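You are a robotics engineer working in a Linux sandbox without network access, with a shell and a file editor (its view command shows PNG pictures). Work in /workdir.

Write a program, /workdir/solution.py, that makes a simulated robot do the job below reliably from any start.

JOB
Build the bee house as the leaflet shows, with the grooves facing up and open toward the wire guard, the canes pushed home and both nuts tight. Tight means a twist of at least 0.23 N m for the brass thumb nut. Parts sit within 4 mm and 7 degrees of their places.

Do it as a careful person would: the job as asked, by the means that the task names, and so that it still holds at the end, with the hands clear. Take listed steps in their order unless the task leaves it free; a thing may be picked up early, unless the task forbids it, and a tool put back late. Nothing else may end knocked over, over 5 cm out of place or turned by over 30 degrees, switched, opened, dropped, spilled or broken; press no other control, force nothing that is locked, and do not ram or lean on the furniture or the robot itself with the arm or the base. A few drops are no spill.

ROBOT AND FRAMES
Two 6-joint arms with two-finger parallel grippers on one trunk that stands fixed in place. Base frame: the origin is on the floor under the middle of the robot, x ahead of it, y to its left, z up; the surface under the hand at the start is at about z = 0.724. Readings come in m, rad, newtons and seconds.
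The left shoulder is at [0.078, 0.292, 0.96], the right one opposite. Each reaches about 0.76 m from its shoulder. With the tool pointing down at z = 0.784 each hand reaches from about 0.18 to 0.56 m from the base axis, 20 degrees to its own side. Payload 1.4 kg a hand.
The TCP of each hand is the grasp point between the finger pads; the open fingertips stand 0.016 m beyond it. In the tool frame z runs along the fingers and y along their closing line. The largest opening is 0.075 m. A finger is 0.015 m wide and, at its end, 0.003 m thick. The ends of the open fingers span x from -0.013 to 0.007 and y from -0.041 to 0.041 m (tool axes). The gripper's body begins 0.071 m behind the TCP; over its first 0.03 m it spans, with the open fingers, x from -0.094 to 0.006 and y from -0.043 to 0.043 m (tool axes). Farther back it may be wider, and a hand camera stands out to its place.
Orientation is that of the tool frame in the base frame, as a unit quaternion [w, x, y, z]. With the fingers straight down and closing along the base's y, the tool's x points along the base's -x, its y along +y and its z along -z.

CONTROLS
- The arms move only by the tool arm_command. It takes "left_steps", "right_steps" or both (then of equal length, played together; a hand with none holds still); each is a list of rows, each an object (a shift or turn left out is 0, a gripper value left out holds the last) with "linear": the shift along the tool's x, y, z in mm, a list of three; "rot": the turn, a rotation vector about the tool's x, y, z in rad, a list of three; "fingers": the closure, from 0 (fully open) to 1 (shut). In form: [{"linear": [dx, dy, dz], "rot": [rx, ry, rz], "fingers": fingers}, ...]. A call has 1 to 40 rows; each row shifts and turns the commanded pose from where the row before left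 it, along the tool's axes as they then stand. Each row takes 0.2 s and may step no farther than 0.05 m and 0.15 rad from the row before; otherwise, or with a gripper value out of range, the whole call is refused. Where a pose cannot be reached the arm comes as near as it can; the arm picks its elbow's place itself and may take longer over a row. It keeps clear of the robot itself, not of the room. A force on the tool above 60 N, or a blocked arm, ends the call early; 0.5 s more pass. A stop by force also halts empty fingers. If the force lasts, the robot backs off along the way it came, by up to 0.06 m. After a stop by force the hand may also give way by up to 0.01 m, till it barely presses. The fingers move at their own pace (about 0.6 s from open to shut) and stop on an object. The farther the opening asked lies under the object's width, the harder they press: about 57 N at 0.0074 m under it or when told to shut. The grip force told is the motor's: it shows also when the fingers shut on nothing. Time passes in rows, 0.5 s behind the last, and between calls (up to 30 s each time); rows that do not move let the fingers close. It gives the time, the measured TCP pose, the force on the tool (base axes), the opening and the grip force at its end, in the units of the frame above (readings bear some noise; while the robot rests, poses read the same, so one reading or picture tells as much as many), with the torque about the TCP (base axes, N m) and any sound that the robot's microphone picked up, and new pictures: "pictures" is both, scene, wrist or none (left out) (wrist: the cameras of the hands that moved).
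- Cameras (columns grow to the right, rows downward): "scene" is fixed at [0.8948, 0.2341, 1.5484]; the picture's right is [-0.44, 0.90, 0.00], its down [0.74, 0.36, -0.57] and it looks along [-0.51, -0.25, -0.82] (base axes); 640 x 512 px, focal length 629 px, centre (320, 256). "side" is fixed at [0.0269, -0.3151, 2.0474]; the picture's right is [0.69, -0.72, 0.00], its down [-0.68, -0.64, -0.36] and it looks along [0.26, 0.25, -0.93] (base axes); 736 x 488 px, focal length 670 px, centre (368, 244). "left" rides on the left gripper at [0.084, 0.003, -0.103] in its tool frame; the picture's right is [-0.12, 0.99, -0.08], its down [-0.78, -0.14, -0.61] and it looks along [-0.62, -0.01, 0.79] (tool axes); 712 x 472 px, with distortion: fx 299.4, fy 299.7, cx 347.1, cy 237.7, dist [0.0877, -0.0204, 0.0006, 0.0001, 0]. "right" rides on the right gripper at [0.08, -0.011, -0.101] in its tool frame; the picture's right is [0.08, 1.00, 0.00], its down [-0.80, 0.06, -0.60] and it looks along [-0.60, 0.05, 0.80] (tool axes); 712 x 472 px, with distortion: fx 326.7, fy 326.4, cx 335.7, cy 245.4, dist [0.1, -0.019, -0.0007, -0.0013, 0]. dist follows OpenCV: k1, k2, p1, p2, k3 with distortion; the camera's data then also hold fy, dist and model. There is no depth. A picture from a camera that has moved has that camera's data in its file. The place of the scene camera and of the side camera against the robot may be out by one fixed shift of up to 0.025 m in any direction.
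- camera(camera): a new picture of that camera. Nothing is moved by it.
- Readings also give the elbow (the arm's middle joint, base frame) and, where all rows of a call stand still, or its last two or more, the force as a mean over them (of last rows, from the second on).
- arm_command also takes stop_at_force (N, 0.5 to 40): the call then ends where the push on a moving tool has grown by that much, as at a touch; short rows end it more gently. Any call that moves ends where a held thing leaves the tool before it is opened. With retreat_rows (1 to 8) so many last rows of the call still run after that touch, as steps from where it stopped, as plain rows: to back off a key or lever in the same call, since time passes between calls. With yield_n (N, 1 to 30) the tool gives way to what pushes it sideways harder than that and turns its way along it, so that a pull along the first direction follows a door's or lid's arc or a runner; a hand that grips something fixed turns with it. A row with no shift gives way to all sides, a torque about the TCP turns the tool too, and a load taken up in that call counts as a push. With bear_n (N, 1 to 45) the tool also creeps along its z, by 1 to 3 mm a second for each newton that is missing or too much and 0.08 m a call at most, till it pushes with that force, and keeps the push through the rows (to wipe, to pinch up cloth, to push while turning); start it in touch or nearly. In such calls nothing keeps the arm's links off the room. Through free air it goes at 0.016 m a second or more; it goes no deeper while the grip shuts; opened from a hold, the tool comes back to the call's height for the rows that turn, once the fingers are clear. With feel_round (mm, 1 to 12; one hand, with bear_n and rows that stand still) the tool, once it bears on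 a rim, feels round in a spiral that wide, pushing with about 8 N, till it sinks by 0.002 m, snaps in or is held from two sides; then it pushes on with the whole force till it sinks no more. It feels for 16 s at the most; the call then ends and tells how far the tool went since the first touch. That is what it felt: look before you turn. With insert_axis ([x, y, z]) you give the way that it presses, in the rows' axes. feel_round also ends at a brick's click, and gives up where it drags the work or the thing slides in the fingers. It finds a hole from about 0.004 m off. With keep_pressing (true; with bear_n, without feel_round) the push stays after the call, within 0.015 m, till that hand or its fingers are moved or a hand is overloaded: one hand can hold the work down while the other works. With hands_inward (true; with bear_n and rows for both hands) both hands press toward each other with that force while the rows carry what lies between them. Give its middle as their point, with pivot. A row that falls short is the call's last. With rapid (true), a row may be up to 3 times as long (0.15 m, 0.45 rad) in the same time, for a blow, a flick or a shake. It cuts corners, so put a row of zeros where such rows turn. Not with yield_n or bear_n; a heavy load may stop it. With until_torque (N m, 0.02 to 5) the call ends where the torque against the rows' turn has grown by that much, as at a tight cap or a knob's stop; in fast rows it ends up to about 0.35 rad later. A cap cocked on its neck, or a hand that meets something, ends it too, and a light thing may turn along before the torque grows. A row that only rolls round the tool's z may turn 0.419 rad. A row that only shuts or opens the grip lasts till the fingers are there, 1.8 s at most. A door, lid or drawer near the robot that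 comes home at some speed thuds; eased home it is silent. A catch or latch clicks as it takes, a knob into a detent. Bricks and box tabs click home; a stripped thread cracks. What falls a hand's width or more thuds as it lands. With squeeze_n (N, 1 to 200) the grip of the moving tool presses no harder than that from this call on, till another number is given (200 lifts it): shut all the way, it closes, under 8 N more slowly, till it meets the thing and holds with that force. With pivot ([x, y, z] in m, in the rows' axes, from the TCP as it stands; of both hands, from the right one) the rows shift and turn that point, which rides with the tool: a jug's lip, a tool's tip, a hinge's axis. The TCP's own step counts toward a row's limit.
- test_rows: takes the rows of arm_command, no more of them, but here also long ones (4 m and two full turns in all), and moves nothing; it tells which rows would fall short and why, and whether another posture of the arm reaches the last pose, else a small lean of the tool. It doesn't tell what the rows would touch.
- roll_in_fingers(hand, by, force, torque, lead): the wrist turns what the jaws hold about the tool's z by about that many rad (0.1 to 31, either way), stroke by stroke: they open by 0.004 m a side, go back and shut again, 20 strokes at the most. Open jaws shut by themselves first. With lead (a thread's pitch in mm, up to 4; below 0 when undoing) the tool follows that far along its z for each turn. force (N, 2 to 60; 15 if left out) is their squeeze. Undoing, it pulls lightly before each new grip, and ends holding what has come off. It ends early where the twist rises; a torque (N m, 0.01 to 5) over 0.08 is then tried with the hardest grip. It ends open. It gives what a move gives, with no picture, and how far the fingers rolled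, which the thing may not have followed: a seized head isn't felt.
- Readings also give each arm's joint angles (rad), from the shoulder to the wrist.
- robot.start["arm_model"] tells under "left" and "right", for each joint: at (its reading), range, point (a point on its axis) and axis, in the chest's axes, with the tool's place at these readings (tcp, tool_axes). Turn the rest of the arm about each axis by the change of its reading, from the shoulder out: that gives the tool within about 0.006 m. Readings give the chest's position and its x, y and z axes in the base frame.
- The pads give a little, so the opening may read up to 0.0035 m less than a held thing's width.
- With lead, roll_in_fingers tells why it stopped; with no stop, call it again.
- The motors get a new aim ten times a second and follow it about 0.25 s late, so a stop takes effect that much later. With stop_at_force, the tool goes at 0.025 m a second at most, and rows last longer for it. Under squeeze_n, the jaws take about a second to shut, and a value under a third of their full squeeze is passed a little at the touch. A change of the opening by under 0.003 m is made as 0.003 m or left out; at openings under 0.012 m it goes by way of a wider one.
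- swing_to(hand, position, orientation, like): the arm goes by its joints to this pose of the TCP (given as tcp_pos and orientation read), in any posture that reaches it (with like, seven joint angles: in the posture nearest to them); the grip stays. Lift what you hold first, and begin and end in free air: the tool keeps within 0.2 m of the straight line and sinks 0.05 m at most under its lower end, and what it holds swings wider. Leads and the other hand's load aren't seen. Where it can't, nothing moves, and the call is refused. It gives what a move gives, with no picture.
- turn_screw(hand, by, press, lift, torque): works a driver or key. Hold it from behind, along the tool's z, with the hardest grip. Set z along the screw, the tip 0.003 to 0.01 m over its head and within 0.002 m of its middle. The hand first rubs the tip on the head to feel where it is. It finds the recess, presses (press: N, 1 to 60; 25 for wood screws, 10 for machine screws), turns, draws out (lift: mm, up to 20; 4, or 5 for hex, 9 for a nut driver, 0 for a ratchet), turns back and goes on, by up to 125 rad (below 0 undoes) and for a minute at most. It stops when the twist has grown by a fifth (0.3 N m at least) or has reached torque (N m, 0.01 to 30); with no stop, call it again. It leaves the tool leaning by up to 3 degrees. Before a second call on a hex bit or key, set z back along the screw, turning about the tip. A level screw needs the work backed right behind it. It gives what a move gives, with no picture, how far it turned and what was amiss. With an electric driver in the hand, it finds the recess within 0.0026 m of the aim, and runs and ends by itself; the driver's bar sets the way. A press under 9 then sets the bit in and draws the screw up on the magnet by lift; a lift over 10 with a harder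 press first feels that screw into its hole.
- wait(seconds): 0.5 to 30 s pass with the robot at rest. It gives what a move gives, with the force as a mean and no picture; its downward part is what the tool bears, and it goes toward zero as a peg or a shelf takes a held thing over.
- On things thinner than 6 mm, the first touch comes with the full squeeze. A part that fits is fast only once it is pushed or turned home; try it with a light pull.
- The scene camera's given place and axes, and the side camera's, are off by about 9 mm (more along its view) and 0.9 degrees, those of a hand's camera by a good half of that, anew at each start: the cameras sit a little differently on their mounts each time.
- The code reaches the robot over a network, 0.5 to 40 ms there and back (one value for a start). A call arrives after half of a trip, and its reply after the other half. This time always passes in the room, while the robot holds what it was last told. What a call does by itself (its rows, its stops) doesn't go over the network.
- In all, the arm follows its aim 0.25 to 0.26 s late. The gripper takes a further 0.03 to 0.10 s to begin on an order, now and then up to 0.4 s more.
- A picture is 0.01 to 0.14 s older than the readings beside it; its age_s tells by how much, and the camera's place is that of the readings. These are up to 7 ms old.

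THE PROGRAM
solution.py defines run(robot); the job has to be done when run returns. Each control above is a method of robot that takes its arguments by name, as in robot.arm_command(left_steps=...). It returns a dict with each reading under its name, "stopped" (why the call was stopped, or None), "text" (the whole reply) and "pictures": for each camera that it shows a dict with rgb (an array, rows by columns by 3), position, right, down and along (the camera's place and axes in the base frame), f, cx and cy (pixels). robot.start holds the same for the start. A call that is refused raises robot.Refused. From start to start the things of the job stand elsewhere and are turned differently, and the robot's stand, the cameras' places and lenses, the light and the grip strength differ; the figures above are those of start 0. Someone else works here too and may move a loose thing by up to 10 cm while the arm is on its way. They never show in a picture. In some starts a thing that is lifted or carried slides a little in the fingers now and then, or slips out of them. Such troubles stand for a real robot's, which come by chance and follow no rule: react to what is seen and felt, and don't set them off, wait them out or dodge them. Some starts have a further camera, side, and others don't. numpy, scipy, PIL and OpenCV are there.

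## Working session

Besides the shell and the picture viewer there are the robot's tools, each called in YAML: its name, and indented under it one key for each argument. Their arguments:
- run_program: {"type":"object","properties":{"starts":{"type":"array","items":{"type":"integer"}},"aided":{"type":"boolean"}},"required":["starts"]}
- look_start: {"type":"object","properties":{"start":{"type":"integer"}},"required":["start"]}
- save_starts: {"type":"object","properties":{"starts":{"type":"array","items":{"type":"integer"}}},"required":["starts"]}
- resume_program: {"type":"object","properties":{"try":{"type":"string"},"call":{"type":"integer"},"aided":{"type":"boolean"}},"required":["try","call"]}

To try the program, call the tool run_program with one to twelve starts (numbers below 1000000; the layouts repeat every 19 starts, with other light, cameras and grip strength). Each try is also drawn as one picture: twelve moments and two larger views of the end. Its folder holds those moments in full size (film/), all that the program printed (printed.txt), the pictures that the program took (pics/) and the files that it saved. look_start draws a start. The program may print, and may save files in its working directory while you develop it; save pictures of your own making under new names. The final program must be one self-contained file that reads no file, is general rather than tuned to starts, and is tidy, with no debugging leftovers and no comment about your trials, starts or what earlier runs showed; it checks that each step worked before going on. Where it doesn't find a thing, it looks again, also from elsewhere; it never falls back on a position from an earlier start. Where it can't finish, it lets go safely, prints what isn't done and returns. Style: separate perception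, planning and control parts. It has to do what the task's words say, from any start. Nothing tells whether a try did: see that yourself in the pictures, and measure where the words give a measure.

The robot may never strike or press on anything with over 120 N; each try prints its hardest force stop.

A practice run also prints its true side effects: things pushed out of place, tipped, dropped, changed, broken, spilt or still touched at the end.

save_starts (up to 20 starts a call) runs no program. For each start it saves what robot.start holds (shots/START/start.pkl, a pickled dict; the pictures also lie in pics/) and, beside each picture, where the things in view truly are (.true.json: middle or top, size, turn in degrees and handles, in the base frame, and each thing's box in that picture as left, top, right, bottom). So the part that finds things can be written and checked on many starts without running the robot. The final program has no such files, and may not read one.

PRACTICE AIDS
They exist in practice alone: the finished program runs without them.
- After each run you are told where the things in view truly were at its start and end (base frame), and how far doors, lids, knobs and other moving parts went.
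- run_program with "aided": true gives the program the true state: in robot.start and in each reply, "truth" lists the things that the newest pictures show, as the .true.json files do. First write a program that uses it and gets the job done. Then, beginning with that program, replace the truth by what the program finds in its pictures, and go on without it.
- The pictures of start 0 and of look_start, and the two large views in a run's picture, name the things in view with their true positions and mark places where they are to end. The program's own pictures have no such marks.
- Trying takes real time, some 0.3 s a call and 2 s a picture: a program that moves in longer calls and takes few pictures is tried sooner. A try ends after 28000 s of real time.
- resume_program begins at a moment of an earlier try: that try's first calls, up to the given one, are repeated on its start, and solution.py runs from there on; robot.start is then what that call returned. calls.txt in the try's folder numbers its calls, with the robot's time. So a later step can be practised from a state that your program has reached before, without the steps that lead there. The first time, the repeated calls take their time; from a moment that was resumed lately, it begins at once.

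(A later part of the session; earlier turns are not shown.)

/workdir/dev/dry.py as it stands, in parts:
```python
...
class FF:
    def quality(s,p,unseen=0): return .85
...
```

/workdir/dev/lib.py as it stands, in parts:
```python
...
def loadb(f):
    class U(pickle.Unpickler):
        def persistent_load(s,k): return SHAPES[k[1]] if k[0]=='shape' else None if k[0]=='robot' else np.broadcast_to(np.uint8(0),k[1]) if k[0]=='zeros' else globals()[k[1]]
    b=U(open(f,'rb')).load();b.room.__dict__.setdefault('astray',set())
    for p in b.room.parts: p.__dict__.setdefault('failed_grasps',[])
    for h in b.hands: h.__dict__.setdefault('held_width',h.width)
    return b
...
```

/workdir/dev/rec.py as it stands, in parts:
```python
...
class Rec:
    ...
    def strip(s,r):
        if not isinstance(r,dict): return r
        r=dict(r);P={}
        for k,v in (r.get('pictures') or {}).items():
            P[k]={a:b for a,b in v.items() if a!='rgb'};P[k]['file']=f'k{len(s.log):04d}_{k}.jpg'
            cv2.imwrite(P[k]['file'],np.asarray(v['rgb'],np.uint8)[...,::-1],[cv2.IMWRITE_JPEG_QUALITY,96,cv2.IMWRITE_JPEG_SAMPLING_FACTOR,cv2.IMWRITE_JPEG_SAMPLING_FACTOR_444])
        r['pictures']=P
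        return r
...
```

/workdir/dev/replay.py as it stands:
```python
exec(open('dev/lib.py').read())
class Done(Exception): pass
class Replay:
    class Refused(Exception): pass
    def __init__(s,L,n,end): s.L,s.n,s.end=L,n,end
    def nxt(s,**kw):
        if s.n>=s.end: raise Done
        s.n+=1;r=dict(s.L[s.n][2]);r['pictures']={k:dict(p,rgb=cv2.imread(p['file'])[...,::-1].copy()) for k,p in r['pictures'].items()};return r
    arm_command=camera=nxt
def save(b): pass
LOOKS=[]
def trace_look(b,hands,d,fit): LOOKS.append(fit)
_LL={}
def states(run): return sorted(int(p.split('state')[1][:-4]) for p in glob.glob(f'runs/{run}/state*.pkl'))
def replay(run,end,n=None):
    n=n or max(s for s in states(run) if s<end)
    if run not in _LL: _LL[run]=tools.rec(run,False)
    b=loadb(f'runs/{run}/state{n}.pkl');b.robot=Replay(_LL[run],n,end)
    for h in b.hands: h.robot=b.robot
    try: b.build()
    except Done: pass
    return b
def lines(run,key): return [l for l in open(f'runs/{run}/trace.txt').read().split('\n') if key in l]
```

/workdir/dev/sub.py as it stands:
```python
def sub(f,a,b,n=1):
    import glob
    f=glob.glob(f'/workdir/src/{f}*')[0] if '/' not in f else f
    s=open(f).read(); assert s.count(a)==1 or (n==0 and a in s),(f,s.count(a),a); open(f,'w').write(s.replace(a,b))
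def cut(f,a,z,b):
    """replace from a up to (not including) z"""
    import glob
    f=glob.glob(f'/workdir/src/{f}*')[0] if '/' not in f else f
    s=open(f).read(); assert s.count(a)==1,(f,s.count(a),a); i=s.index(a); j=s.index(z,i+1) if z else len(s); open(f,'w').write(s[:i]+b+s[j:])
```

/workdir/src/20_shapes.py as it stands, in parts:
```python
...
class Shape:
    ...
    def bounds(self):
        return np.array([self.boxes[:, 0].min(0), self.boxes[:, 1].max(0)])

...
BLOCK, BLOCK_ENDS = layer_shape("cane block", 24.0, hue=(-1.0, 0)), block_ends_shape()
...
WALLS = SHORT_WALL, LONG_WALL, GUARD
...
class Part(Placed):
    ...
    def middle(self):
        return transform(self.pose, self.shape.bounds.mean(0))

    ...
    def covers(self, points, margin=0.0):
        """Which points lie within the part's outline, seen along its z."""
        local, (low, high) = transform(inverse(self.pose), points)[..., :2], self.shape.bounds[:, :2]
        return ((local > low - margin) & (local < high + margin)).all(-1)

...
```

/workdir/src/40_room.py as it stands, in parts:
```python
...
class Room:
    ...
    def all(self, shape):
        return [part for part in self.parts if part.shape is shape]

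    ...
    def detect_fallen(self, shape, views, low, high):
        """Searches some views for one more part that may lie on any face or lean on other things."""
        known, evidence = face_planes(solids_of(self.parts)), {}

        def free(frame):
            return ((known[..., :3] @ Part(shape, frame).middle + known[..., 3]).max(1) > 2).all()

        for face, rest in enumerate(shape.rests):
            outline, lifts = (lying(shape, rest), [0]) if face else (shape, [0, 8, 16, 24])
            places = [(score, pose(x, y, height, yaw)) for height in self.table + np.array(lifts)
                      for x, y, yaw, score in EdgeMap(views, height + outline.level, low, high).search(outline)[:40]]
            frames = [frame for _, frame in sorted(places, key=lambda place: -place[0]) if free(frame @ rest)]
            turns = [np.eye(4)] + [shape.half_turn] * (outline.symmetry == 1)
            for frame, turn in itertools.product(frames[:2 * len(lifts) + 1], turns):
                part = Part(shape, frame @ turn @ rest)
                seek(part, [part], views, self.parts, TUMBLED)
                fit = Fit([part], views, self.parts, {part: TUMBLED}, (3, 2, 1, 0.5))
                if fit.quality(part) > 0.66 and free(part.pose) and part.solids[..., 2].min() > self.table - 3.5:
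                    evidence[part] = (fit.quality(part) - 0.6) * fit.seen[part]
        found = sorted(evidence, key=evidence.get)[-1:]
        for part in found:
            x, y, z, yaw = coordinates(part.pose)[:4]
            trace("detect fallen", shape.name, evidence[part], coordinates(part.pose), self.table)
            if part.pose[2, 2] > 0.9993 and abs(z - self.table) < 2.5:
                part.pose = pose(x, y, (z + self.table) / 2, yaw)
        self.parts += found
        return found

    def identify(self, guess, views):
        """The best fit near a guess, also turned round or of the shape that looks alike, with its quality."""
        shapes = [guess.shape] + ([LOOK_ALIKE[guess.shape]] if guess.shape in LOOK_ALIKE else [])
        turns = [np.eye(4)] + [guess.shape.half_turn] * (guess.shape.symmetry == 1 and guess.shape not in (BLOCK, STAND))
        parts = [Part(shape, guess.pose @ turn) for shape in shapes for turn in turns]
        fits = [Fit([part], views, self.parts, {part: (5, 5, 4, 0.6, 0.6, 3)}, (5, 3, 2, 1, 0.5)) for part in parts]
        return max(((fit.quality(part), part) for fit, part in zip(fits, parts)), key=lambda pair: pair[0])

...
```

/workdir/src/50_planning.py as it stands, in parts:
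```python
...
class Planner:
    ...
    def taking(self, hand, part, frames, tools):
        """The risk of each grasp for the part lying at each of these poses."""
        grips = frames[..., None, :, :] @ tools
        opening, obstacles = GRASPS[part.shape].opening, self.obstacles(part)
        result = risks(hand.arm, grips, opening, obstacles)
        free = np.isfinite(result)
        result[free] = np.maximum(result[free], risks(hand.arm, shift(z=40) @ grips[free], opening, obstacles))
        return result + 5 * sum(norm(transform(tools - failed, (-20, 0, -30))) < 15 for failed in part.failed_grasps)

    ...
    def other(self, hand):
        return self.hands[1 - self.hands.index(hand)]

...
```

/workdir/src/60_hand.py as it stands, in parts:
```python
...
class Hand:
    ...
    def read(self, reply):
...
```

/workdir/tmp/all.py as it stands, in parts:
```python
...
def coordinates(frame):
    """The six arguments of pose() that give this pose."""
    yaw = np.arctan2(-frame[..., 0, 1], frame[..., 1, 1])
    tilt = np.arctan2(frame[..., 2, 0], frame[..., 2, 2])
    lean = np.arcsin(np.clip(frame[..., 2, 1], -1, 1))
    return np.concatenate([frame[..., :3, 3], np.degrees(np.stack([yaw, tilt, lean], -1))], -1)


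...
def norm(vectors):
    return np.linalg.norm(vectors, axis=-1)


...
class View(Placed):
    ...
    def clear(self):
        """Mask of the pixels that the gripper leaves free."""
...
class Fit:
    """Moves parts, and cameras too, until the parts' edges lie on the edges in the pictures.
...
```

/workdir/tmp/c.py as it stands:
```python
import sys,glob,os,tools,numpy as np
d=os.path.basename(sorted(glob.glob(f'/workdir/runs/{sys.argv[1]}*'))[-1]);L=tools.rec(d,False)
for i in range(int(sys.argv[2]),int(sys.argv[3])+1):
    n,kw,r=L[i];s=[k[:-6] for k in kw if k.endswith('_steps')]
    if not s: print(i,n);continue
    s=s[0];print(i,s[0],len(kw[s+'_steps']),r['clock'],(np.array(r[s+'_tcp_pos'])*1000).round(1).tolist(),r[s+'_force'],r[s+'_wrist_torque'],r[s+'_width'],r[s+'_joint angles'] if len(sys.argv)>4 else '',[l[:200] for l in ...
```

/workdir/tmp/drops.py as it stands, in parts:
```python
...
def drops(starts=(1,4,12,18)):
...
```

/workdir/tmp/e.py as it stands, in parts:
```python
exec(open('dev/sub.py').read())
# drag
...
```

View /workdir/tmp/a.png

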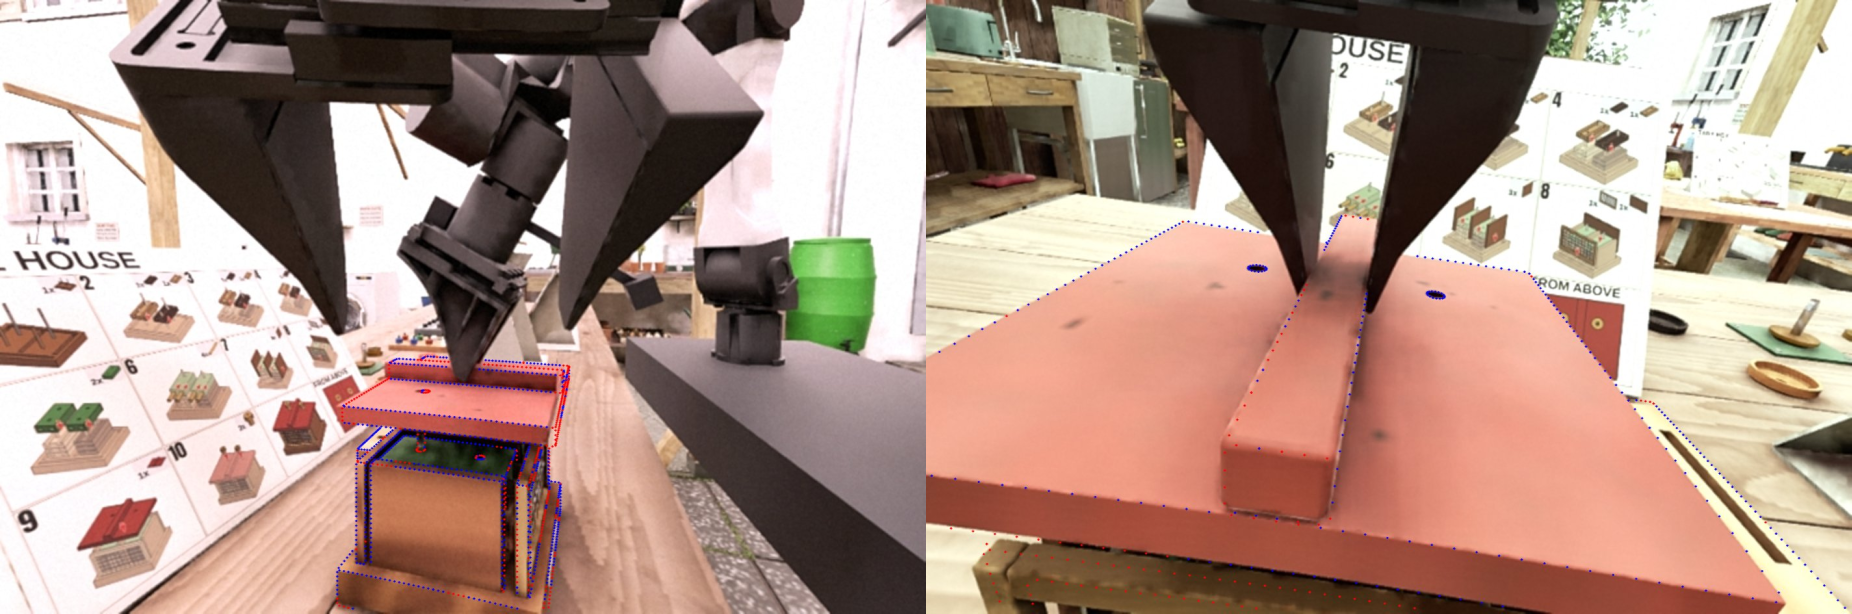

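```bash
cd /workdir; cat > tmp/p.py <<'E'
exec(open('dev/replay.py').read())
for run in sorted(glob.glob('runs/05[01]*')):
    run=run[5:];last=None;out=[]
    for n in states(run):
        b=loadb(f'runs/{run}/state{n}.pkl');v=[round(float(p.direction_proof)) for p in b.room.all(BLOCK)]
        if v!=last: out.append(f'{n}:{v}')
        last=v
    print(run,*out)
E
./py tmp/p.py; ./tr 051_start87 | awk '($1>=8 && $1<=22)||($1>=76 && $1<=102)' | grep -v -E 'worth|trim' | cut -c1-140;  ./tr 051_start91 | awk '($1>=209 && $1<=222)' | grep -v -E 'worth' | cut -c1-140
```

```text
050_start61 8:[2, 4] 32:[7, 4] 105:[24, 6] 117:[24, 24]
050_start62 8:[0, 0] 20:[2, 0] 32:[6, 0] 100:[6, 6] 137:[6, 24]
050_start65 8:[] 30:[0] 93:[0, 0]
050_start67 8:[3, 2] 74:[17, 2] 128:[31, 4] 150:[31, 49]
051_start81 8:[0, 1] 24:[3, 1] 36:[5, 1] 64:[9, 1] 122:[9, 3] 124:[9, 6] 138:[9, 15] 152:[9, 20]
051_start84 8:[0, 14] 62:[0, 23] 130:[4, 23] 152:[4, 52] 154:[3, 52] 167:[21, 52]
051_start87 8:[0, 0] 56:[0, 2] 86:[0, 4] 101:[0, 6] 151:[0, 10] 179:[7, 10] 196:[25, 12] 217:[25, 30]
051_start91 8:[0, 8] 20:[0, 12] 70:[0, 26] 131:[0, 53] 133:[7, 53] 154:[25, 53]
8 detect floor 1 [0.91]
8 detect loaded wall rack 1 [0.80]
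8 detect leaflet stand 1 [0.97]
8 detect roof 1 [0.91]
8 detect pale tray 3 [0.90 0.88 0.87]
8 detect cane block 2 [0.92 0.92]
8 detect dark tray 2 [0.95 0.91]
8 detect cane 4 [0.88 0.86 0.83 0.78]
8 detect nut 2 [0.84 0.76]
8 mesh [0.48 0.66]
9     look l [1.8 0.97 -0.37] flor:0.85/562 roof:0.91/325 daay:0.90/343 paay:0.83/188 cack:0.92/112
10     look l [0.73 -1.1 -0.19] flor:0.85/567 roof:0.89/345 daay:0.87/215 cack:0.91/135 cack:0.88/139
11     look l [0.51 -1.5 0.24] flor:0.84/517 daay:0.86/350 roof:0.90/312 cack:0.89/143 daay:0.62/137
11 detect fallen dark tray 30.77 [256.1 128.1 736.6 -0.50 -0.99 4.0] 722.16
11 PLAN dark tray right 2.51 [278.7 -149.5 -40.7] [18.0 -0.00 0.00]
12     look r [-1.2 0.67 -0.05] *daay:0.21/337 flor:0.91/459 paay:0.84/255 paay:0.88/201 cack:0.88/81
13     look r [-1.1 0.69 -0.05] *daay:0.27/335 flor:0.91/458 paay:0.84/255 paay:0.88/201 cack:0.89/81
14     look r [0.09 0.62 0.31] flor:0.87/620 paay:0.94/210 daay:0.13/190 loll:0.78/67 roof:0.80/110
16     look r [-0.40 2.0 0.09] flor:0.91/713 paay:0.76/215 paay:0.82/170 shll:0.85/114 loll:0.87/108
16 detect fallen dark tray 216.50 [285.4 -198.1 722.4 -41.4 -0.18 0.04] 722.16
16 SETBACK the dark tray has been moved
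16 PLAN dark tray right 2.82 [285.4 -198.1 -41.4] [0.00 -0.00 0.00]
17     look r [-0.90 0.10 0.15] *daay:0.94/335 flor:0.89/339 paay:0.83/234 paay:0.88/244 wack:0.77/59
18    at grip [0.77 -0.46 -0.64]
19    width 44.10
20 SETBACK the right hand was held up
21     look r [-0.30 0.42 -0.37] daay:0.29/185 flor:0.87/503 paay:0.94/245 loll:0.82/109 wird:0.68/79
22     look r [0.05 -0.46 0.79] daay:0.33/232 flor:0.89/595 paay:0.96/217 loll:0.85/97 shll:0.86/110
22 detect fallen dark tray 206.35 [286.8 -195.7 722.2 -39.4 -0.17 0.39] 722.16
22 PLAN dark tray right 2.94 [286.8 -195.7 -39.4] [16.4 -0.00 10.0]
76     look r [-0.42 1.1 0.00] *flor:0.90/458 *paay:0.89/212 daay:0.87/277 roof:0.92/372 shll:0.82/120
76    placed 0.89 [-0.71 0.43 0.01 -0.02 0.01 0.07]
76 PLAN dark tray right 15.59 [245.9 136.1 0.40] [-15.7 -0.00 -15.0]
76 slide 9.67 1.27 left [43.8 41.1] [246.0 135.5 771.6 -60.0 -0.00 -0.00]
77     look l [0.84 2.6 2.6] *daay:0.67/315 roof:0.86/277 daay:0.00/0 cack:0.83/67 cack:0.79/27
79    slid [-0.50 -0.40 -0.10] [287.4 163.3 735.5 -0.04 -0.91 4.3]
81     look l [0.31 0.58 -0.42] *daay:0.21/355 daay:0.85/207 roof:0.81/161 cack:0.90/102 flor:0.55/120
82     look l [2.5 0.45 0.37] daay:0.91/315 roof:0.88/108 flor:0.80/102 cack:0.86/77 nuut:0.80/53
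83     look l [0.36 -0.88 -0.18] daay:0.87/333 roof:0.89/321 cack:0.87/120 cack:0.86/121 paay:0.12/66
84     look l [-1.3 -1.1 0.04] daay:0.90/316 flor:0.85/223 roof:0.89/184 cack:0.92/139 cane:0.82/60
84 detect dark tray 0 []
85     look l [-0.24 -0.64 0.30] daay:0.94/317 flor:0.86/314 paay:0.81/183 cack:0.88/103 cack:0.89/131
85 detect dark tray 0 []
86     look l [-0.94 -0.93 0.01] roof:0.89/288 daay:0.91/224 cack:0.90/112 nuut:0.77/41 nuut:0.79/40
86 detect fallen dark tray 11.88 [325.0 408.5 748.1 -179.1 -176.7 77.5] 722.16
86 SETBACK the dark tray has been moved
86 righting dark tray 3 9.14 True
87     look l [-0.93 -0.97 -1.5] *daay:0.29/55 nuut:0.84/60 cane:0.74/52 cane:0.67/48 cane:0.63/27
88     look l [-1.2 -1.4 -1.3] *daay:0.42/60 nuut:0.84/60 cane:0.75/52 cane:0.68/48 cane:0.64/27
89     look l [-0.00 0.00 0.00]
90     look l [-0.54 -1.7 -0.67] cane:0.81/82 cane:0.81/56 nuut:0.80/32
91     look l [-0.37 0.08 -0.12] cane:0.80/80 cane:0.82/77 cane:0.78/75 nuut:0.75/52 nuut:0.83/37
91 detect dark tray 0 []
92     look l [-1.0 -0.81 0.21] daay:0.93/228 roof:0.89/280 cack:0.91/113 cane:0.77/55 nuut:0.78/40
92 detect dark tray 0 []
93     look l [1.1 1.7 0.04] roof:0.90/120 cane:0.89/61 cane:0.89/61 cane:0.89/62 cane:0.85/45
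93 detect dark tray 0 []
94     look l [-0.67 -1.3 0.45] daay:0.93/317 flor:0.85/317 paay:0.79/188 cack:0.88/104 cack:0.90/131
94 detect dark tray 0 []
95     look l [-1.0 -1.9 0.08] roof:0.91/318 flor:0.82/74 cane:0.84/51 cane:0.82/43 daay:0.78/49
95 detect dark tray 0 []
96     look l [0.84 -0.60 -0.12] roof:0.88/316 flor:0.79/289 paay:0.87/162 daay:0.53/102 shll:0.76/87
96 detect dark tray 0 []
97     look r [0.65 0.39 0.37] paay:0.85/221 daay:0.91/291 flor:0.94/116 cack:0.90/127 cack:0.91/120
97 detect dark tray 0 []
98     look r [0.11 -0.41 0.27] flor:0.85/492 daay:0.84/250 paay:0.82/190 roof:0.92/246 wack:0.80/111
98 detect dark tray 0 []
99     look r [0.21 0.49 0.50] roof:0.88/50
99 detect dark tray 0 []
100     look r [-0.44 1.6 0.28] paay:0.86/228 wird:0.77/181 loll:0.83/109 wack:0.84/120 shll:0.88/93
100 detect dark tray 0 []
101     look r [-0.50 0.19 0.49] flor:0.92/359 wird:0.74/149 daay:0.94/215 paay:0.93/247 loll:0.89/109
101 detect fallen dark tray 67.15 [471.2 -413.5 724.2 -177.3 1.2 -0.67] 722.16
101 SETBACK the dark tray has been moved
101 PLAN dark tray right 9.95 [251.9 113.0 0.19] [2.3 -0.00 -15.0]
209     look r [0.32 -0.96 0.37] *flor:0.86/279 *cane:0.46/25 cack:0.88/147 cack:0.85/106 daay:0.62/36
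209    placed 0.46 [1.1 -0.19 -0.14 0.05 0.93 -0.00]
209 PLAN cane left 2.03 [514.3 250.2 173.7] [45.1 180.0 20.0]
210     trim l [-0.88 -1.2 -1.3] [0.31 0.11 0.08]
210     look l [-1.0 -0.92 0.88] *cane:0.80/83 roof:0.82/292
211    at grip [1.4 -0.16 0.96]
212    width 18.60
214 SETBACK the grasp of the cane failed
214 PLAN cane left 7.37 [514.8 250.3 173.7] [45.1 180.0 20.0]
215     trim l [0.26 -1.3 0.15] [-0.03 0.00 0.29]
215     look l [-0.38 0.53 0.85] *cane:0.80/83 roof:0.81/286
216    at grip [0.72 -1.0 0.80]
217    width 18.60
219 SETBACK the grasp of the cane failed
219 PLAN cane left 8.69 [515.3 250.1 173.6] [13.1 180.0 20.0]
220     trim l [-1.2 0.23 -1.3] [0.16 0.24 -0.03]
220     look l [-0.49 -0.27 0.92] *cane:0.81/86 roof:0.82/198
221    at grip [-0.38 -0.52 -0.39]
222    width 10.20
```

```bash
cd /workdir; ./ov 051_start91 0.9 o0210_l:400:400:1100:944 o0220_l:400:400:1100:944; cp tmp/a.png tmp/b.png; ./ov 051_start87 0.6 o0087_l; grep -n -A10 'def cane_shape' src/20*; grep -n 'CANE_HEIGHT' src/*
```

```text
172:def cane_shape():
173-    shape = Shape("cane", 0.0, symmetry=2, hue=(-1.0, 0.9))
174-    shape.bar((-49, 0, 0), (49, 0, 0), 6.0)
175-    for end in (-1, 1):
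176-        shape.ring((end * 49.5, 0, 0), 5.9, end * X, hole=False, weight=0.7)
177-        shape.ring((end * 50, 0, 0), 4.0, end * X)
178-    return shape
179-
180-
181-def roof_shape():
182-    shape = Shape("roof", 12.0, hue=(0.8, -0.3))
src/20_shapes.py:209:RACK_SLOTS, RACK_BOTTOM, CANE_HEIGHT = (-56.0, -28.0, 0.0, 28.0, 56.0), 5.7, 12.0
src/40_room.py:137:        height = self.table + (CANE_HEIGHT - 2 if shape is CANE else 0)
```

View /workdir/tmp/b.png

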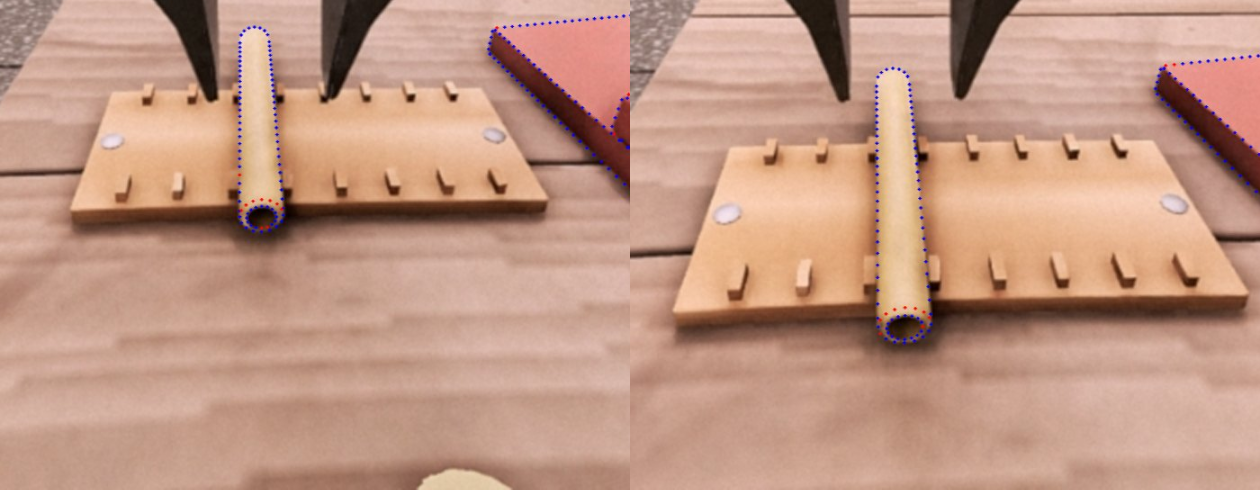

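View /workdir/tmp/a.png

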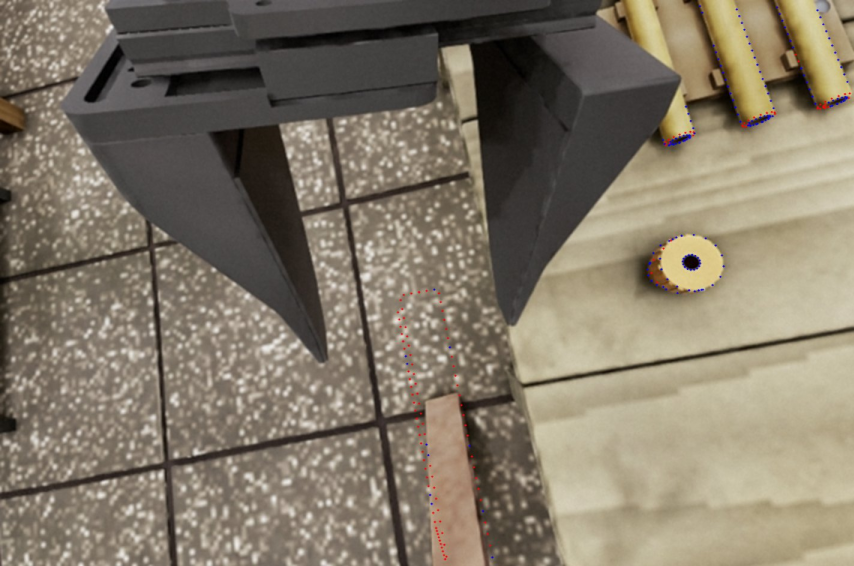

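```bash
cd /workdir; grep -h 'detect fallen' runs/0[45]*/trace.txt | cut -c1-100; ls -t tmp/*.py | head -30 | xargs grep -l detect_fallen; 
```

```text
2 detect fallen dark tray 33.36 [289.4 -429.1 746.9 -99.5 0.86 -89.6] 724.69
2 detect fallen nut 19.96 [400.4 387.8 746.3 75.1 -178.4 0.32] 719.70
10 detect fallen pale tray 43.54 [403.9 -51.2 728.9 -85.5 -0.09 -13.7] 728.83
12 detect fallen cane block 25.29 [344.2 46.9 732.6 -5.6 -0.83 0.75] 728.83
68 detect fallen cane block 3.33 [537.1 -289.6 752.5 -165.4 19.9 78.8] 728.83
74 detect fallen dark tray 77.87 [313.4 -237.3 741.1 -174.6 -3.1 -5.5] 728.83
140 detect fallen cane block 75.79 [266.6 94.0 717.8 43.1 -0.03 0.03] 717.78
11 detect fallen dark tray 30.77 [256.1 128.1 736.6 -0.50 -0.99 4.0] 722.16
16 detect fallen dark tray 216.50 [285.4 -198.1 722.4 -41.4 -0.18 0.04] 722.16
22 detect fallen dark tray 206.35 [286.8 -195.7 722.2 -39.4 -0.17 0.39] 722.16
86 detect fallen dark tray 11.88 [325.0 408.5 748.1 -179.1 -176.7 77.5] 722.16
101 detect fallen dark tray 67.15 [471.2 -413.5 724.2 -177.3 1.2 -0.67] 722.16
361 detect fallen nut 19.59 [371.8 40.8 725.9 6.0 -0.03 -0.98] 726.79
tmp/f1.py
```

```bash
cd /workdir; cat tmp/f1.py; ls -t tmp/*.py | head -20; cat tmp/drops.py | head -20
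```

```text
exec(open('tmp/drops.py').read())
extra=[];s0=int(sys.argv[1]);ims=[]
for s,n,b,shape,near,views in drops((s0,)):
    R=b.room;R.parts+=extra;t=time.time()
    if len(views)<2: print(s,n,shape.name,'views',len(views));continue
    O=R.detect_fallen(shape,views,near-140,near+140);O.sort(key=lambda o:-o[0]);U=[]
    for o in O:
        if all(norm(o[2].middle-u[2].middle)>4 or abs(o[2].pose[2,2]-u[2].pose[2,2])>.3 for u in U): U.append(o)
    print(s,n,shape.name,len(views),f'{time.time()-t:.0f}s',' | '.join(f'{q:.2f}/{w:.0f} d{norm(p.middle[:2]-near):.0f} z{p.middle[2]-R.table:.0f} up{np.degrees(np.arccos(p.pose[2,2])):.0f}' for q,w,p in U[:3]),flush=True)
    if U:
        p=U[0][2];v=max(views,key=lambda v:view_worth(p,v,R.hiders(p)));im=cv2.resize(v.rgb[...,::-1],None,fx=2,fy=2,interpolation=cv2.INTER_CUBIC)
        for u in v.project(visible_edges(p,v,R.hiders(p))['point'])*2: cv2.circle(im,tuple(int(a) for a in u),2,(255,0,0),-1)
        c=v.project(p.middle)*2;r=int(2*v.focal*75/norm(p.middle-v.eye));im=cv2.resize(cv2.getRectSubPix(im,(2*r,2*r),tuple(map(float,c)))[::-1,::-1].copy(),(190,190),interpolation=cv2.INTER_AREA)
        cv2.putText(im,f'{s}/{n} {U[0][0]:.2f}',(3,15),0,.5,(0,0,255),1);cv2.imwrite(f'tmp/fd_{s:02d}_{n:03d}.png',im)
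        if U[0][0]>.55: extra.append(p)
tmp/p.py
tmp/r.py
tmp/ed.py
tmp/w.py
tmp/st.py
tmp/d1.py
tmp/f.py
tmp/s65.py
tmp/n1.py
tmp/sv.py
tmp/end.py
tmp/n2.py
tmp/r1.py
tmp/pk.py
tmp/f1.py
tmp/v2.py
tmp/v1.py
tmp/drops.py
tmp/e.py
tmp/s.py
exec(open('dev/lib.py').read())
def drops(starts=(1,4,12,18)):
    for s in starts:
        d=f'runs/047_start{s}'
        for n in sorted(int(p.split('state')[1][:-4]) for p in glob.glob(d+'/state*.pkl')):
            b=loadb(f'{d}/state{n}.pkl');shape,near,V=b.dropped;views=[]
            for k,v in V:
                f=glob.glob(f'{d}/k{k:04d}_*.jpg')[0];v.rgb=cv2.imread(f)[...,::-1].copy()
                for a in ('colours','field','clear'): v.__dict__.pop(a,None)
                views.append(v)
            yield s,n,b,shape,near,views
```

```bash
cd /workdir; cat > tmp/ed.py <<'E'
exec(open('dev/sub.py').read())
sub('50','return result + 5 * sum(','return result + 8 * sum(')
sub('40','''                    evidence[part] = (fit.quality(part) - 0.6) * fit.seen[part]
        found = sorted(evidence, key=evidence.get)[-1:]
''','''                    near = [other for other in self.parts if other.covers(part.middle[None], 60).any()]
                    evidence[part] = self.support(near + [part], views) - self.support(near, views)
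                    trace("   candidate", fit.quality(part), fit.seen[part], evidence[part], coordinates(part.pose))
        found = [part for part in sorted(evidence, key=evidence.get)[-1:] if evidence[part] > norm(shape.bounds[1]) / 4]
''')
sub('40','''    def identify(self''','''    def support(self, parts, views):
        """How many more of the edges of some parts the views confirm than they would by chance."""
        fit = Fit(parts, views, self.parts + parts, {views[0]: np.full(6, 0.01)}, (0.5,))
        return sum(fit.found[part] - 0.6 * fit.seen[part] for part in parts)

    def identify(self''')
E
python3 tmp/ed.py; sed -n 290,330p src/20*; cat > tmp/f2.py <<'E'
exec(open('tmp/drops.py').read())
C=[]
def trace(*a):
    if 'candidate' in a[0]: C.append(a[1:])
for s0 in map(int,sys.argv[1:]):
  extra=[]
  for s,n,b,shape,near,views in drops((s0,)):
    R=b.room;R.parts+=extra;t=time.time();C.clear()
    if len(views)<2 or shape in WALLS: continue
    O=R.detect_fallen(shape,views,near-140,near+140);C.sort(key=lambda c:-c[2]);extra+=O
    print(s,n,shape.name,len(O),f'{time.time()-t:.0f}s',*[f'q{q:.2f}/{w:.0f} own{(q-.6)*w:.0f} ev{e:.0f}' for q,w,e,c in C[:1]],flush=True)
E
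./py tmp/f2.py 1 4 > tmp/o1 & ./py tmp/f2.py 12 18; wait; cat tmp/o1
```

```text
    @property
    def face(self):
        """Which of its shape's resting poses the part is nearest to; 0 is upright."""
        return int(np.argmax([rest[2, :3] @ self.pose[2, :3] for rest in self.shape.rests]))

    def covers(self, points, margin=0.0):
        """Which points lie within the part's outline, seen along its z."""
        local, (low, high) = transform(inverse(self.pose), points)[..., :2], self.shape.bounds[:, :2]
        return ((local > low - margin) & (local < high + margin)).all(-1)

    def overlaps(self, others):
        spots = transform(self.pose, np.outer([-0.6, 0, 0.6], X * self.shape.bounds[1, 0]))
        return any(other.covers(spots, 5).any() for other in others)


def solids_of(things, *left_out):
    return np.concatenate([NO_SOLIDS] + [thing.solids for thing in things if thing not in left_out])


def lying(shape, rest):
    """A shape as it looks in one of its fallen poses."""
    edges = Part(shape, rest).edges
    upper = (np.maximum(edges["face"], edges["other"])[:, 2] > 0.5) | (edges["radius"] != 0)
    turned = Shape(shape.name, np.median(edges["point"][upper & (np.abs(edges["tangent"][:, 2]) < 0.1), 2]), hue=shape.hue)
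    turned.edges = edges
    return turned


def assembly(base, parts):
    """The shape of a part together with those that it carries."""
    if parts == [base]:
        return base.shape
    parts = [Part(part.shape, inverse(base.pose) @ part.pose) for part in parts]
    roofed = any(part.shape is ROOF for part in parts)
    shape = Shape(base.shape.name, WALL_TOP + ROOF.level if roofed else base.shape.level)
    shape.edges, shape.solids = np.concatenate([part.edges for part in parts]), solids_of(parts)
    shape.boxes = base.shape.boxes
    return shape
12 17 nut 1 2s q0.86/162 own42 ev47
12 26 pale tray 1 6s q0.91/554 own171 ev183
12 35 dark tray 1 6s q0.84/574 own138 ev143
12 44 cane 1 1s q0.85/209 own53 ev80
12 52 cane block 1 5s q0.92/453 own144 ev152
12 60 nut 1 3s q0.89/170 own50 ev54
12 69 pale tray 1 5s q0.87/695 own185 ev189
12 77 dark tray 1 6s q0.89/1020 own300 ev303
12 86 cane 1 1s q0.88/207 own59 ev76
12 95 cane block 1 5s q0.87/385 own106 ev269
12 104 dark tray 1 5s q0.87/886 own235 ev372
12 113 pale tray 1 6s q0.90/302 own92 ev98
12 139 roof 1 4s q0.88/1053 own299 ev307
18 17 nut 1 3s q0.82/169 own38 ev43
18 25 pale tray 1 6s q0.85/693 own175 ev179
18 34 dark tray 1 6s q0.93/992 own326 ev330
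18 43 cane 1 1s q0.89/168 own49 ev52
18 52 cane block 1 5s q0.93/400 own131 ev135
18 62 pale tray 1 6s q0.89/545 own158 ev162
18 71 dark tray 1 6s q0.89/878 own253 ev257
18 80 cane 0 1s
18 92 dark tray 1 6s q0.89/897 own261 ev266
18 101 pale tray 1 5s q0.89/723 own210 ev214
18 123 roof 1 4s q0.80/1025 own207 ev212
1 18 nut 1 2s q0.80/147 own29 ev34
1 30 dark tray 1 6s q0.79/916 own178 ev182
1 39 cane 1 1s q0.85/158 own40 ev55
1 49 nut 1 2s q0.79/154 own29 ev33
1 57 pale tray 1 6s q0.88/662 own184 ev188
1 65 dark tray 1 6s q0.68/441 own37 ev53
1 74 cane 1 1s q0.80/156 own31 ev49
1 82 cane block 1 5s q0.90/356 own107 ev111
1 91 dark tray 1 6s q0.86/983 own253 ev408
1 128 roof 1 3s q0.84/983 own233 ev237
4 17 nut 1 3s q0.86/131 own34 ev39
4 26 pale tray 1 6s q0.92/656 own210 ev215
4 34 dark tray 1 6s q0.89/920 own262 ev267
4 43 cane 1 2s q0.89/179 own52 ev65
4 51 cane block 1 5s q0.90/387 own116 ev121
4 58 nut 1 2s q0.76/93 own15 ev19
4 66 pale tray 1 6s q0.90/623 own189 ev193
4 75 dark tray 1 6s q0.83/749 own173 ev191
4 84 cane 1 1s q0.80/107 own21 ev44
4 92 cane block 1 5s q0.89/412 own119 ev124
4 101 dark tray 1 6s q0.91/963 own297 ev302
```

```bash
cd /workdir; cat > tmp/ed.py <<'E'
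exec(open('dev/sub.py').read())
sub('40','''evidence[part] = self.support(near + [part], views) - self.support(near, views)''','''gain = self.support(near + [part], views) - self.support(near, views)
                    evidence[part] = min(gain, self.support([part], views))''')
sub('40','norm(shape.bounds[1]) / 4]','norm(shape.bounds[1]) / 3]')
E
python3 tmp/ed.py; cat > tmp/r2.py <<'E'
exec(open('dev/replay.py').read())
def trace(*a):
    if a[0].strip() in('candidate','detect fallen','SETBACK'): print(*a)
b=replay(sys.argv[1],int(sys.argv[2]),int(sys.argv[3]))
E
./py tmp/r2.py 051_start87 11 8 & ./py tmp/r2.py 051_start87 86 76 ; wait; ./tr 051_start81 | awk '$1>=462 && $1<=536' | grep -E 'nut |turned' | cut -c1-100; ./py tmp/c.py 051_start87 390 392 j; ./py tmp/c.py 051_start91 87 88 j
```

```text
   candidate 0.6759418660876667 366.54582539112386 -72.24513762632331 [255.87 128.42 736.89  -0.89  -1.37   4.05]
   candidate 0.6812352782174693 361.95008367278285 -68.83104096255468 [260.64 132.99 741.2    2.8    2.18   5.21]
   candidate 0.6811503032499201 361.9315801702972 -67.9302970341644 [260.56 132.83 741.05   2.74   2.13   5.17]
   candidate 0.6930638336768541 372.7426268196242 -63.424091761356806 [ 260.88  128.31  736.73 -175.38   -4.14   -3.95]
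   candidate 0.7558319862284923 74.69047239082018 15.480936891107902 [ 325.01  408.49  748.06 -179.41 -177.05   77.51]
462    turned True 10 0.36 [1.5 0.20 13.9]
468   nut left 30 5.78 [0.14 -0.58 0.15] [383.6 -3.9 -4.0]
470    turned False 29 -0.01 [1.1 0.00 1.7]
473   nut left 30 5.31 [0.74 0.21 1.1] [383.7 -3.9 -3.9]
475    turned False 29 -0.02 [1.1 -1.4 3.0]
478   nut left 30 4.89 [0.63 -0.22 1.7] [383.5 -4.0 -3.9]
480    turned False 29 0.01 [1.2 -1.0 3.3]
483   nut left 30 4.39 [0.43 0.01 1.6] [383.5 -4.1 -3.9]
485    turned False 29 0.03 [0.90 -0.70 2.8]
488   nut left 30 3.83 [-0.54 -0.33 1.8] [383.7 -4.1 -4.1]
490    turned False 29 0.03 [1.4 -0.90 3.2]
493   nut left 30 3.37 [0.61 -0.34 1.3] [383.7 -3.9 -4.1]
495    turned False 29 0.02 [0.50 -0.30 0.40]
498   nut left 30 2.93 [0.37 -0.33 0.56] [383.7 -4.2 -4.1]
500    turned False 29 0.00 [1.4 -0.30 2.6]
503   nut left 30 2.42 [-0.72 -0.74 1.3] [383.6 -4.0 -4.1]
505    turned False 29 0.03 [0.50 1.0 2.6]
508   nut left 30 2.16 [0.30 -1.2 -0.27] [383.5 -4.0 -4.1]
510    turned False 29 0.02 [0.90 0.50 2.4]
513   nut left 30 1.49 [-0.44 -1.2 0.54] [383.9 -3.9 -4.2]
515    turned False 29 0.25 [2.8 -3.0 2.6]
518   nut left 30 1.38 [0.49 -0.41 0.18] [383.8 -4.2 -4.2]
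520    turned False 29 0.08 [1.9 -2.3 0.50]
523   nut left 30 1.40 [0.35 -1.7 -0.02] [383.8 -4.2 -4.3]
525    turned False 29 0.11 [1.2 -1.6 1.9]
528   nut left 30 1.36 [-0.18 -1.9 0.24] [384.0 -4.2 -4.5]
530    turned False 29 0.22 [2.4 -1.6 2.5]
533   nut left 30 1.41 [1.0 -1.6 0.01] [384.0 -4.4 -4.7]
535    turned True 1 0.33 [-2.2 1.1 15.1]
536    turned True 2 0.48 [-5.0 2.9 12.4]
390 camera
391 l 40 1258.0 [228.8, 305.8, 816.4] [-0.3, 0.5, 0.8] [-0.01, -0.01, 0.0] 0.0397 [-0.295, -0.18, 0.0, 2.693, 0.595, 1.567, 1.337] ["left hand out of reach, approached as far as the arm can: row 40 (row 40: the arm would meet the robot's body; short by 0.008 m and 0.0 rad)"]
392 l 6 1261.2 [229.7, 307.9, 791.6] [-0.6, -0.5, 0.7] [-0.03, -0.01, 0.02] 0.0397 [-0.3, -0.068, 0.0, 2.74, 0.435, 1.573, 1.335] []
87 r 7 231.8 [459.4, -81.6, 885.8] [-6.2, -2.5, -1.2] [0.04, -0.03, -0.01] 0.0519 [0.438, 0.986, 0.0, 0.747, 1.4, 1.517, 0.461] []
88 r 40 242.5 [261.8, -235.5, 928.2] [1.2, 0.2, 0.8] [0.0, 0.01, 0.03] 0.0 [0.005, 0.325, 0.0, 1.862, 1.527, 1.44, 1.288] ['right hand out of reach, approached as far as the arm can: row 23 (row 23: joint 4 at its end (1 is at the shoulder); short by 0.021 m and 0.105 rad)']
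```

```bash
cd /workdir; ./dry 3 12 | cut -c1-100; ./mk full
```

```text
3 OK 361 68s DTl(9) DTr PTr(9) PTl PTl(9) PTl DTr(9) DTr DTr(12) DTr PTl(inf) slide PTr(9) PTl CBr C
12 OK 319 45s DTr PTr DTr PTl DTr PTr CBl(8) CBr CBl(8) CBr stroke @426,-28,0 Clx4 stroke @386,-11,-
2414 solution.py
```

run_program:
  starts: [83,85,92,82]

```text
start 83: the program ran to its end; ended at 1453 s after 519 calls; force stops 0; side effects: none; picture: runs/052_start83/film.png
truly, at the start (base frame, m): bee house floor middle [0.452, 0.001, 0.784], turned -86.0 degrees; pale nest tray middle [0.266, 0.355, 0.729], turned 53.0 degrees; pale nest tray middle [0.293, 0.076, 0.729], turned -110.0 degrees; pale nest tray middle [0.26, 0.168, 0.729], turned -61.0 degrees; dark nest tray middle [0.257, 0.255, 0.729], turned -87.0 degrees; dark nest tray middle [0.282, -0.344, 0.729], turned 157.0 degrees; dark nest tray middle [0.279, -0.109, 0.729], turned -61.0 degrees; cane block middle [0.283, -0.224, 0.733], turned 92.0 degrees; cane block middle [0.283, -0.026, 0.733], turned 120.0 degrees; bamboo cane middle [0.42, 0.433, 0.733], turned -84.0 degrees; bamboo cane middle [0.423, 0.403, 0.733], turned -84.0 degrees; bamboo cane middle [0.426, 0.37, 0.733], turned -84.0 degrees; bamboo cane middle [0.429, 0.338, 0.733], turned -84.0 degrees; short wall middle [0.471, -0.114, 0.772], turned 6.0 degrees; long wall middle [0.474, -0.141, 0.772], turned 6.0 degrees; short wall middle [0.477, -0.169, 0.772], turned 6.0 degrees
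truly, at the end (base frame, m): bee house floor middle [0.39, -0.004, 0.784], turned -89.0 degrees; pale nest tray middle [0.393, 0.031, 0.787], turned -90.0 degrees; pale nest tray middle [0.393, 0.03, 0.755], turned -89.0 degrees; pale nest tray middle [0.393, 0.031, 0.771], turned -89.0 degrees; dark nest tray middle [0.395, -0.039, 0.787], turned -89.0 degrees; dark nest tray middle [0.394, -0.038, 0.755], turned -89.0 degrees; dark nest tray middle [0.394, -0.039, 0.771], turned -89.0 degrees; cane block middle [0.394, -0.038, 0.807], turned -88.0 degrees; cane block middle [0.394, 0.03, 0.807], turned -90.0 degrees; bamboo cane middle [0.388, -0.051, 0.807], turned -87.0 degrees; bamboo cane middle [0.385, -0.027, 0.807], turned -88.0 degrees; bamboo cane middle [0.388, 0.018, 0.807], turned -90.0 degrees; bamboo cane middle [0.387, 0.042, 0.807], turned -90.0 degrees; short wall middle [0.394, -0.004, 0.778], turned 1.0 degrees; long wall middle [0.452, -0.003, 0.778], turned 91.0 degrees; short wall middle [0.393, 0.065, 0.778], turned 1.0 degrees
The bee house is built and both nuts are tight.
real 3182 in calls 2993 calls 520

start 85: the program ran to its end; ended at 421 s after 124 calls; force stops 0; side effects: none; picture: runs/052_start85/film.png
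truly, at the start (base frame, m): bee house floor middle [0.424, -0.13, 0.78], turned -97.0 degrees; pale nest tray middle [0.259, -0.292, 0.725], turned -96.0 degrees; pale nest tray middle [0.265, 0.044, 0.725], turned -95.0 degrees; pale nest tray middle [0.247, -0.161, 0.725], turned 101.0 degrees; dark nest tray middle [0.256, 0.113, 0.725], turned -94.0 degrees; dark nest tray middle [0.232, -0.502, 0.725], turned 18.0 degrees; dark nest tray middle [0.249, -0.032, 0.725], turned 73.0 degrees; cane block middle [0.279, -0.387, 0.729], turned 160.0 degrees; cane block middle [0.242, 0.201, 0.729], turned -96.0 degrees; bamboo cane middle [0.471, 0.281, 0.729], turned -94.0 degrees; bamboo cane middle [0.468, 0.249, 0.729], turned -94.0 degrees; bamboo cane middle [0.466, 0.216, 0.729], turned -94.0 degrees; bamboo cane middle [0.464, 0.184, 0.729], turned -94.0 degrees; short wall middle [0.43, -0.268, 0.768], turned -4.0 degrees; long wall middle [0.428, -0.296, 0.768], turned -4.0 degrees; short wall middle [0.426, -0.324, 0.768], turned -4.0 degrees
truly, at the end (base frame, m): bee house floor middle [0.424, -0.13, 0.78], turned -97.0 degrees; pale nest tray middle [0.256, -0.258, 0.725], turned -95.0 degrees; pale nest tray middle [0.431, -0.097, 0.751], turned -97.0 degrees; pale nest tray middle [0.432, -0.096, 0.767], turned -97.0 degrees; dark nest tray middle [0.424, -0.165, 0.767], turned -96.0 degrees; dark nest tray middle [0.232, -0.502, 0.725], turned 18.0 degrees; dark nest tray middle [0.423, -0.165, 0.751], turned -96.0 degrees; cane block middle [0.279, -0.387, 0.729], turned 160.0 degrees; cane block middle [0.242, 0.201, 0.729], turned -96.0 degrees; bamboo cane middle [0.471, 0.281, 0.729], turned -94.0 degrees; bamboo cane middle [0.468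, 0.249, 0.729], turned -94.0 degrees; bamboo cane middle [0.466, 0.216, 0.729], turned -94.0 degrees; bamboo cane middle [0.464, 0.184, 0.729], turned -94.0 degrees; short wall middle [0.43, -0.268, 0.768], turned -4.0 degrees; long wall middle [0.428, -0.296, 0.768], turned -4.0 degrees; short wall middle [0.426, -0.324, 0.768], turned -4.0 degrees
Stopped because the pale tray has been moved. Not done: fitting a pale tray, fitting a dark tray, fitting a cane block, fitting a cane, fitting a short wall, fitting a long wall, fitting a wire guard, fitting a roof, fitting a nut, tightening the nuts.
real 506 in calls 363 calls 125

start 92: the program ran to its end; ended at 454 s after 139 calls; force stops 0; side effects: none; picture: runs/052_start92/film.png
truly, at the start (base frame, m): bee house floor middle [0.42, -0.089, 0.785], turned -85.0 degrees; pale nest tray middle [0.3, -0.166, 0.73], turned -173.0 degrees; pale nest tray middle [0.225, -0.429, 0.73], turned 152.0 degrees; pale nest tray middle [0.269, -0.009, 0.73], turned 122.0 degrees; dark nest tray middle [0.211, -0.126, 0.73], turned 143.0 degrees; dark nest tray middle [0.232, 0.305, 0.73], turned -136.0 degrees; dark nest tray middle [0.235, -0.3, 0.73], turned -58.0 degrees; cane block middle [0.211, 0.15, 0.734], turned -80.0 degrees; cane block middle [0.228, 0.063, 0.734], turned -81.0 degrees; bamboo cane middle [0.428, 0.32, 0.734], turned -90.0 degrees; bamboo cane middle [0.428, 0.289, 0.734], turned -90.0 degrees; bamboo cane middle [0.428, 0.256, 0.734], turned -90.0 degrees; bamboo cane middle [0.428, 0.224, 0.734], turned -90.0 degrees; short wall middle [0.424, -0.23, 0.773], turned 0.0 degrees; long wall middle [0.424, -0.258, 0.773], turned 0.0 degrees; short wall middle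 [0.424, -0.286, 0.773], turned 0.0 degrees
truly, at the end (base frame, m): bee house floor middle [0.42, -0.089, 0.785], turned -85.0 degrees; pale nest tray middle [0.42, -0.054, 0.756], turned -85.0 degrees; pale nest tray middle [0.42, -0.055, 0.788], turned -85.0 degrees; pale nest tray middle [0.42, -0.055, 0.772], turned -85.0 degrees; dark nest tray middle [0.426, -0.124, 0.772], turned -85.0 degrees; dark nest tray middle [0.426, -0.123, 0.756], turned -85.0 degrees; dark nest tray middle [0.427, -0.124, 0.788], turned -85.0 degrees; cane block middle [0.211, 0.15, 0.734], turned -80.0 degrees; cane block middle [0.427, -0.123, 0.808], turned -85.0 degrees; bamboo cane middle [0.428, 0.32, 0.734], turned -90.0 degrees; bamboo cane middle [0.428, 0.289, 0.734], turned -90.0 degrees; bamboo cane middle [0.428, 0.256, 0.734], turned -90.0 degrees; bamboo cane middle [0.428, 0.224, 0.734], turned -90.0 degrees; short wall middle [0.424, -0.23, 0.773], turned 0.0 degrees; long wall middle [0.424, -0.258, 0.773], turned 0.0 degrees; short wall middle [0.424, -0.286, 0.773], turned 0.0 degrees
Stopped because the left hand was held up. Not done: fitting a cane block, fitting a cane, fitting a short wall, fitting a long wall, fitting a wire guard, fitting a roof, fitting a nut, tightening the nuts.
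real 525 in calls 432 calls 140

start 82: the program ran to its end; ended at 1368 s after 508 calls; force stops 0; side effects: none; picture: runs/052_start82/film.png
truly, at the start (base frame, m): bee house floor middle [0.522, 0.023, 0.778], turned -71.0 degrees; pale nest tray middle [0.371, -0.38, 0.723], turned 68.0 degrees; pale nest tray middle [0.334, -0.137, 0.723], turned -100.0 degrees; pale nest tray middle [0.373, -0.062, 0.723], turned -86.0 degrees; dark nest tray middle [0.356, 0.044, 0.723], turned 24.0 degrees; dark nest tray middle [0.33, 0.343, 0.723], turned 105.0 degrees; dark nest tray middle [0.359, -0.26, 0.723], turned -91.0 degrees; cane block middle [0.325, 0.183, 0.727], turned 106.0 degrees; cane block middle [0.632, 0.351, 0.727], turned -178.0 degrees; bamboo cane middle [0.466, 0.451, 0.727], turned -82.0 degrees; bamboo cane middle [0.47, 0.421, 0.727], turned -82.0 degrees; bamboo cane middle [0.475, 0.387, 0.727], turned -82.0 degrees; bamboo cane middle [0.49, 0.358, 0.727], turned -82.0 degrees; short wall middle [0.54, -0.093, 0.766], turned 8.0 degrees; long wall middle [0.552, -0.177, 0.766], turned -172.0 degrees; short wall middle [0.548, -0.149, 0.766], turned 8.0 degrees
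truly, at the end (base frame, m): bee house floor middle [0.376, -0.001, 0.778], turned -92.0 degrees; pale nest tray middle [0.38, 0.033, 0.781], turned -93.0 degrees; pale nest tray middle [0.381, 0.033, 0.765], turned -91.0 degrees; pale nest tray middle [0.381, 0.033, 0.749], turned -92.0 degrees; dark nest tray middle [0.378, -0.036, 0.749], turned -92.0 degrees; dark nest tray middle [0.377, -0.036, 0.781], turned -92.0 degrees; dark nest tray middle [0.378, -0.036, 0.765], turned -92.0 degrees; cane block middle [0.378, -0.036, 0.801], turned -91.0 degrees; cane block middle [0.381, 0.033, 0.801], turned -91.0 degrees; bamboo cane middle [0.372, -0.023, 0.801], turned -92.0 degrees; bamboo cane middle [0.374, 0.02, 0.801], turned -92.0 degrees; bamboo cane middle [0.375, 0.045, 0.801], turned -91.0 degrees; bamboo cane middle [0.371, -0.048, 0.801], turned -92.0 degrees; short wall middle [0.379, -0.002, 0.772], turned -2.0 degrees; long wall middle [0.437, -0.004, 0.772], turned -92.0 degrees; short wall middle [0.382, 0.067, 0.772], turned -2.0 degrees
The bee house is built and both nuts are tight.
real 2976 in calls 2815 calls 509
```

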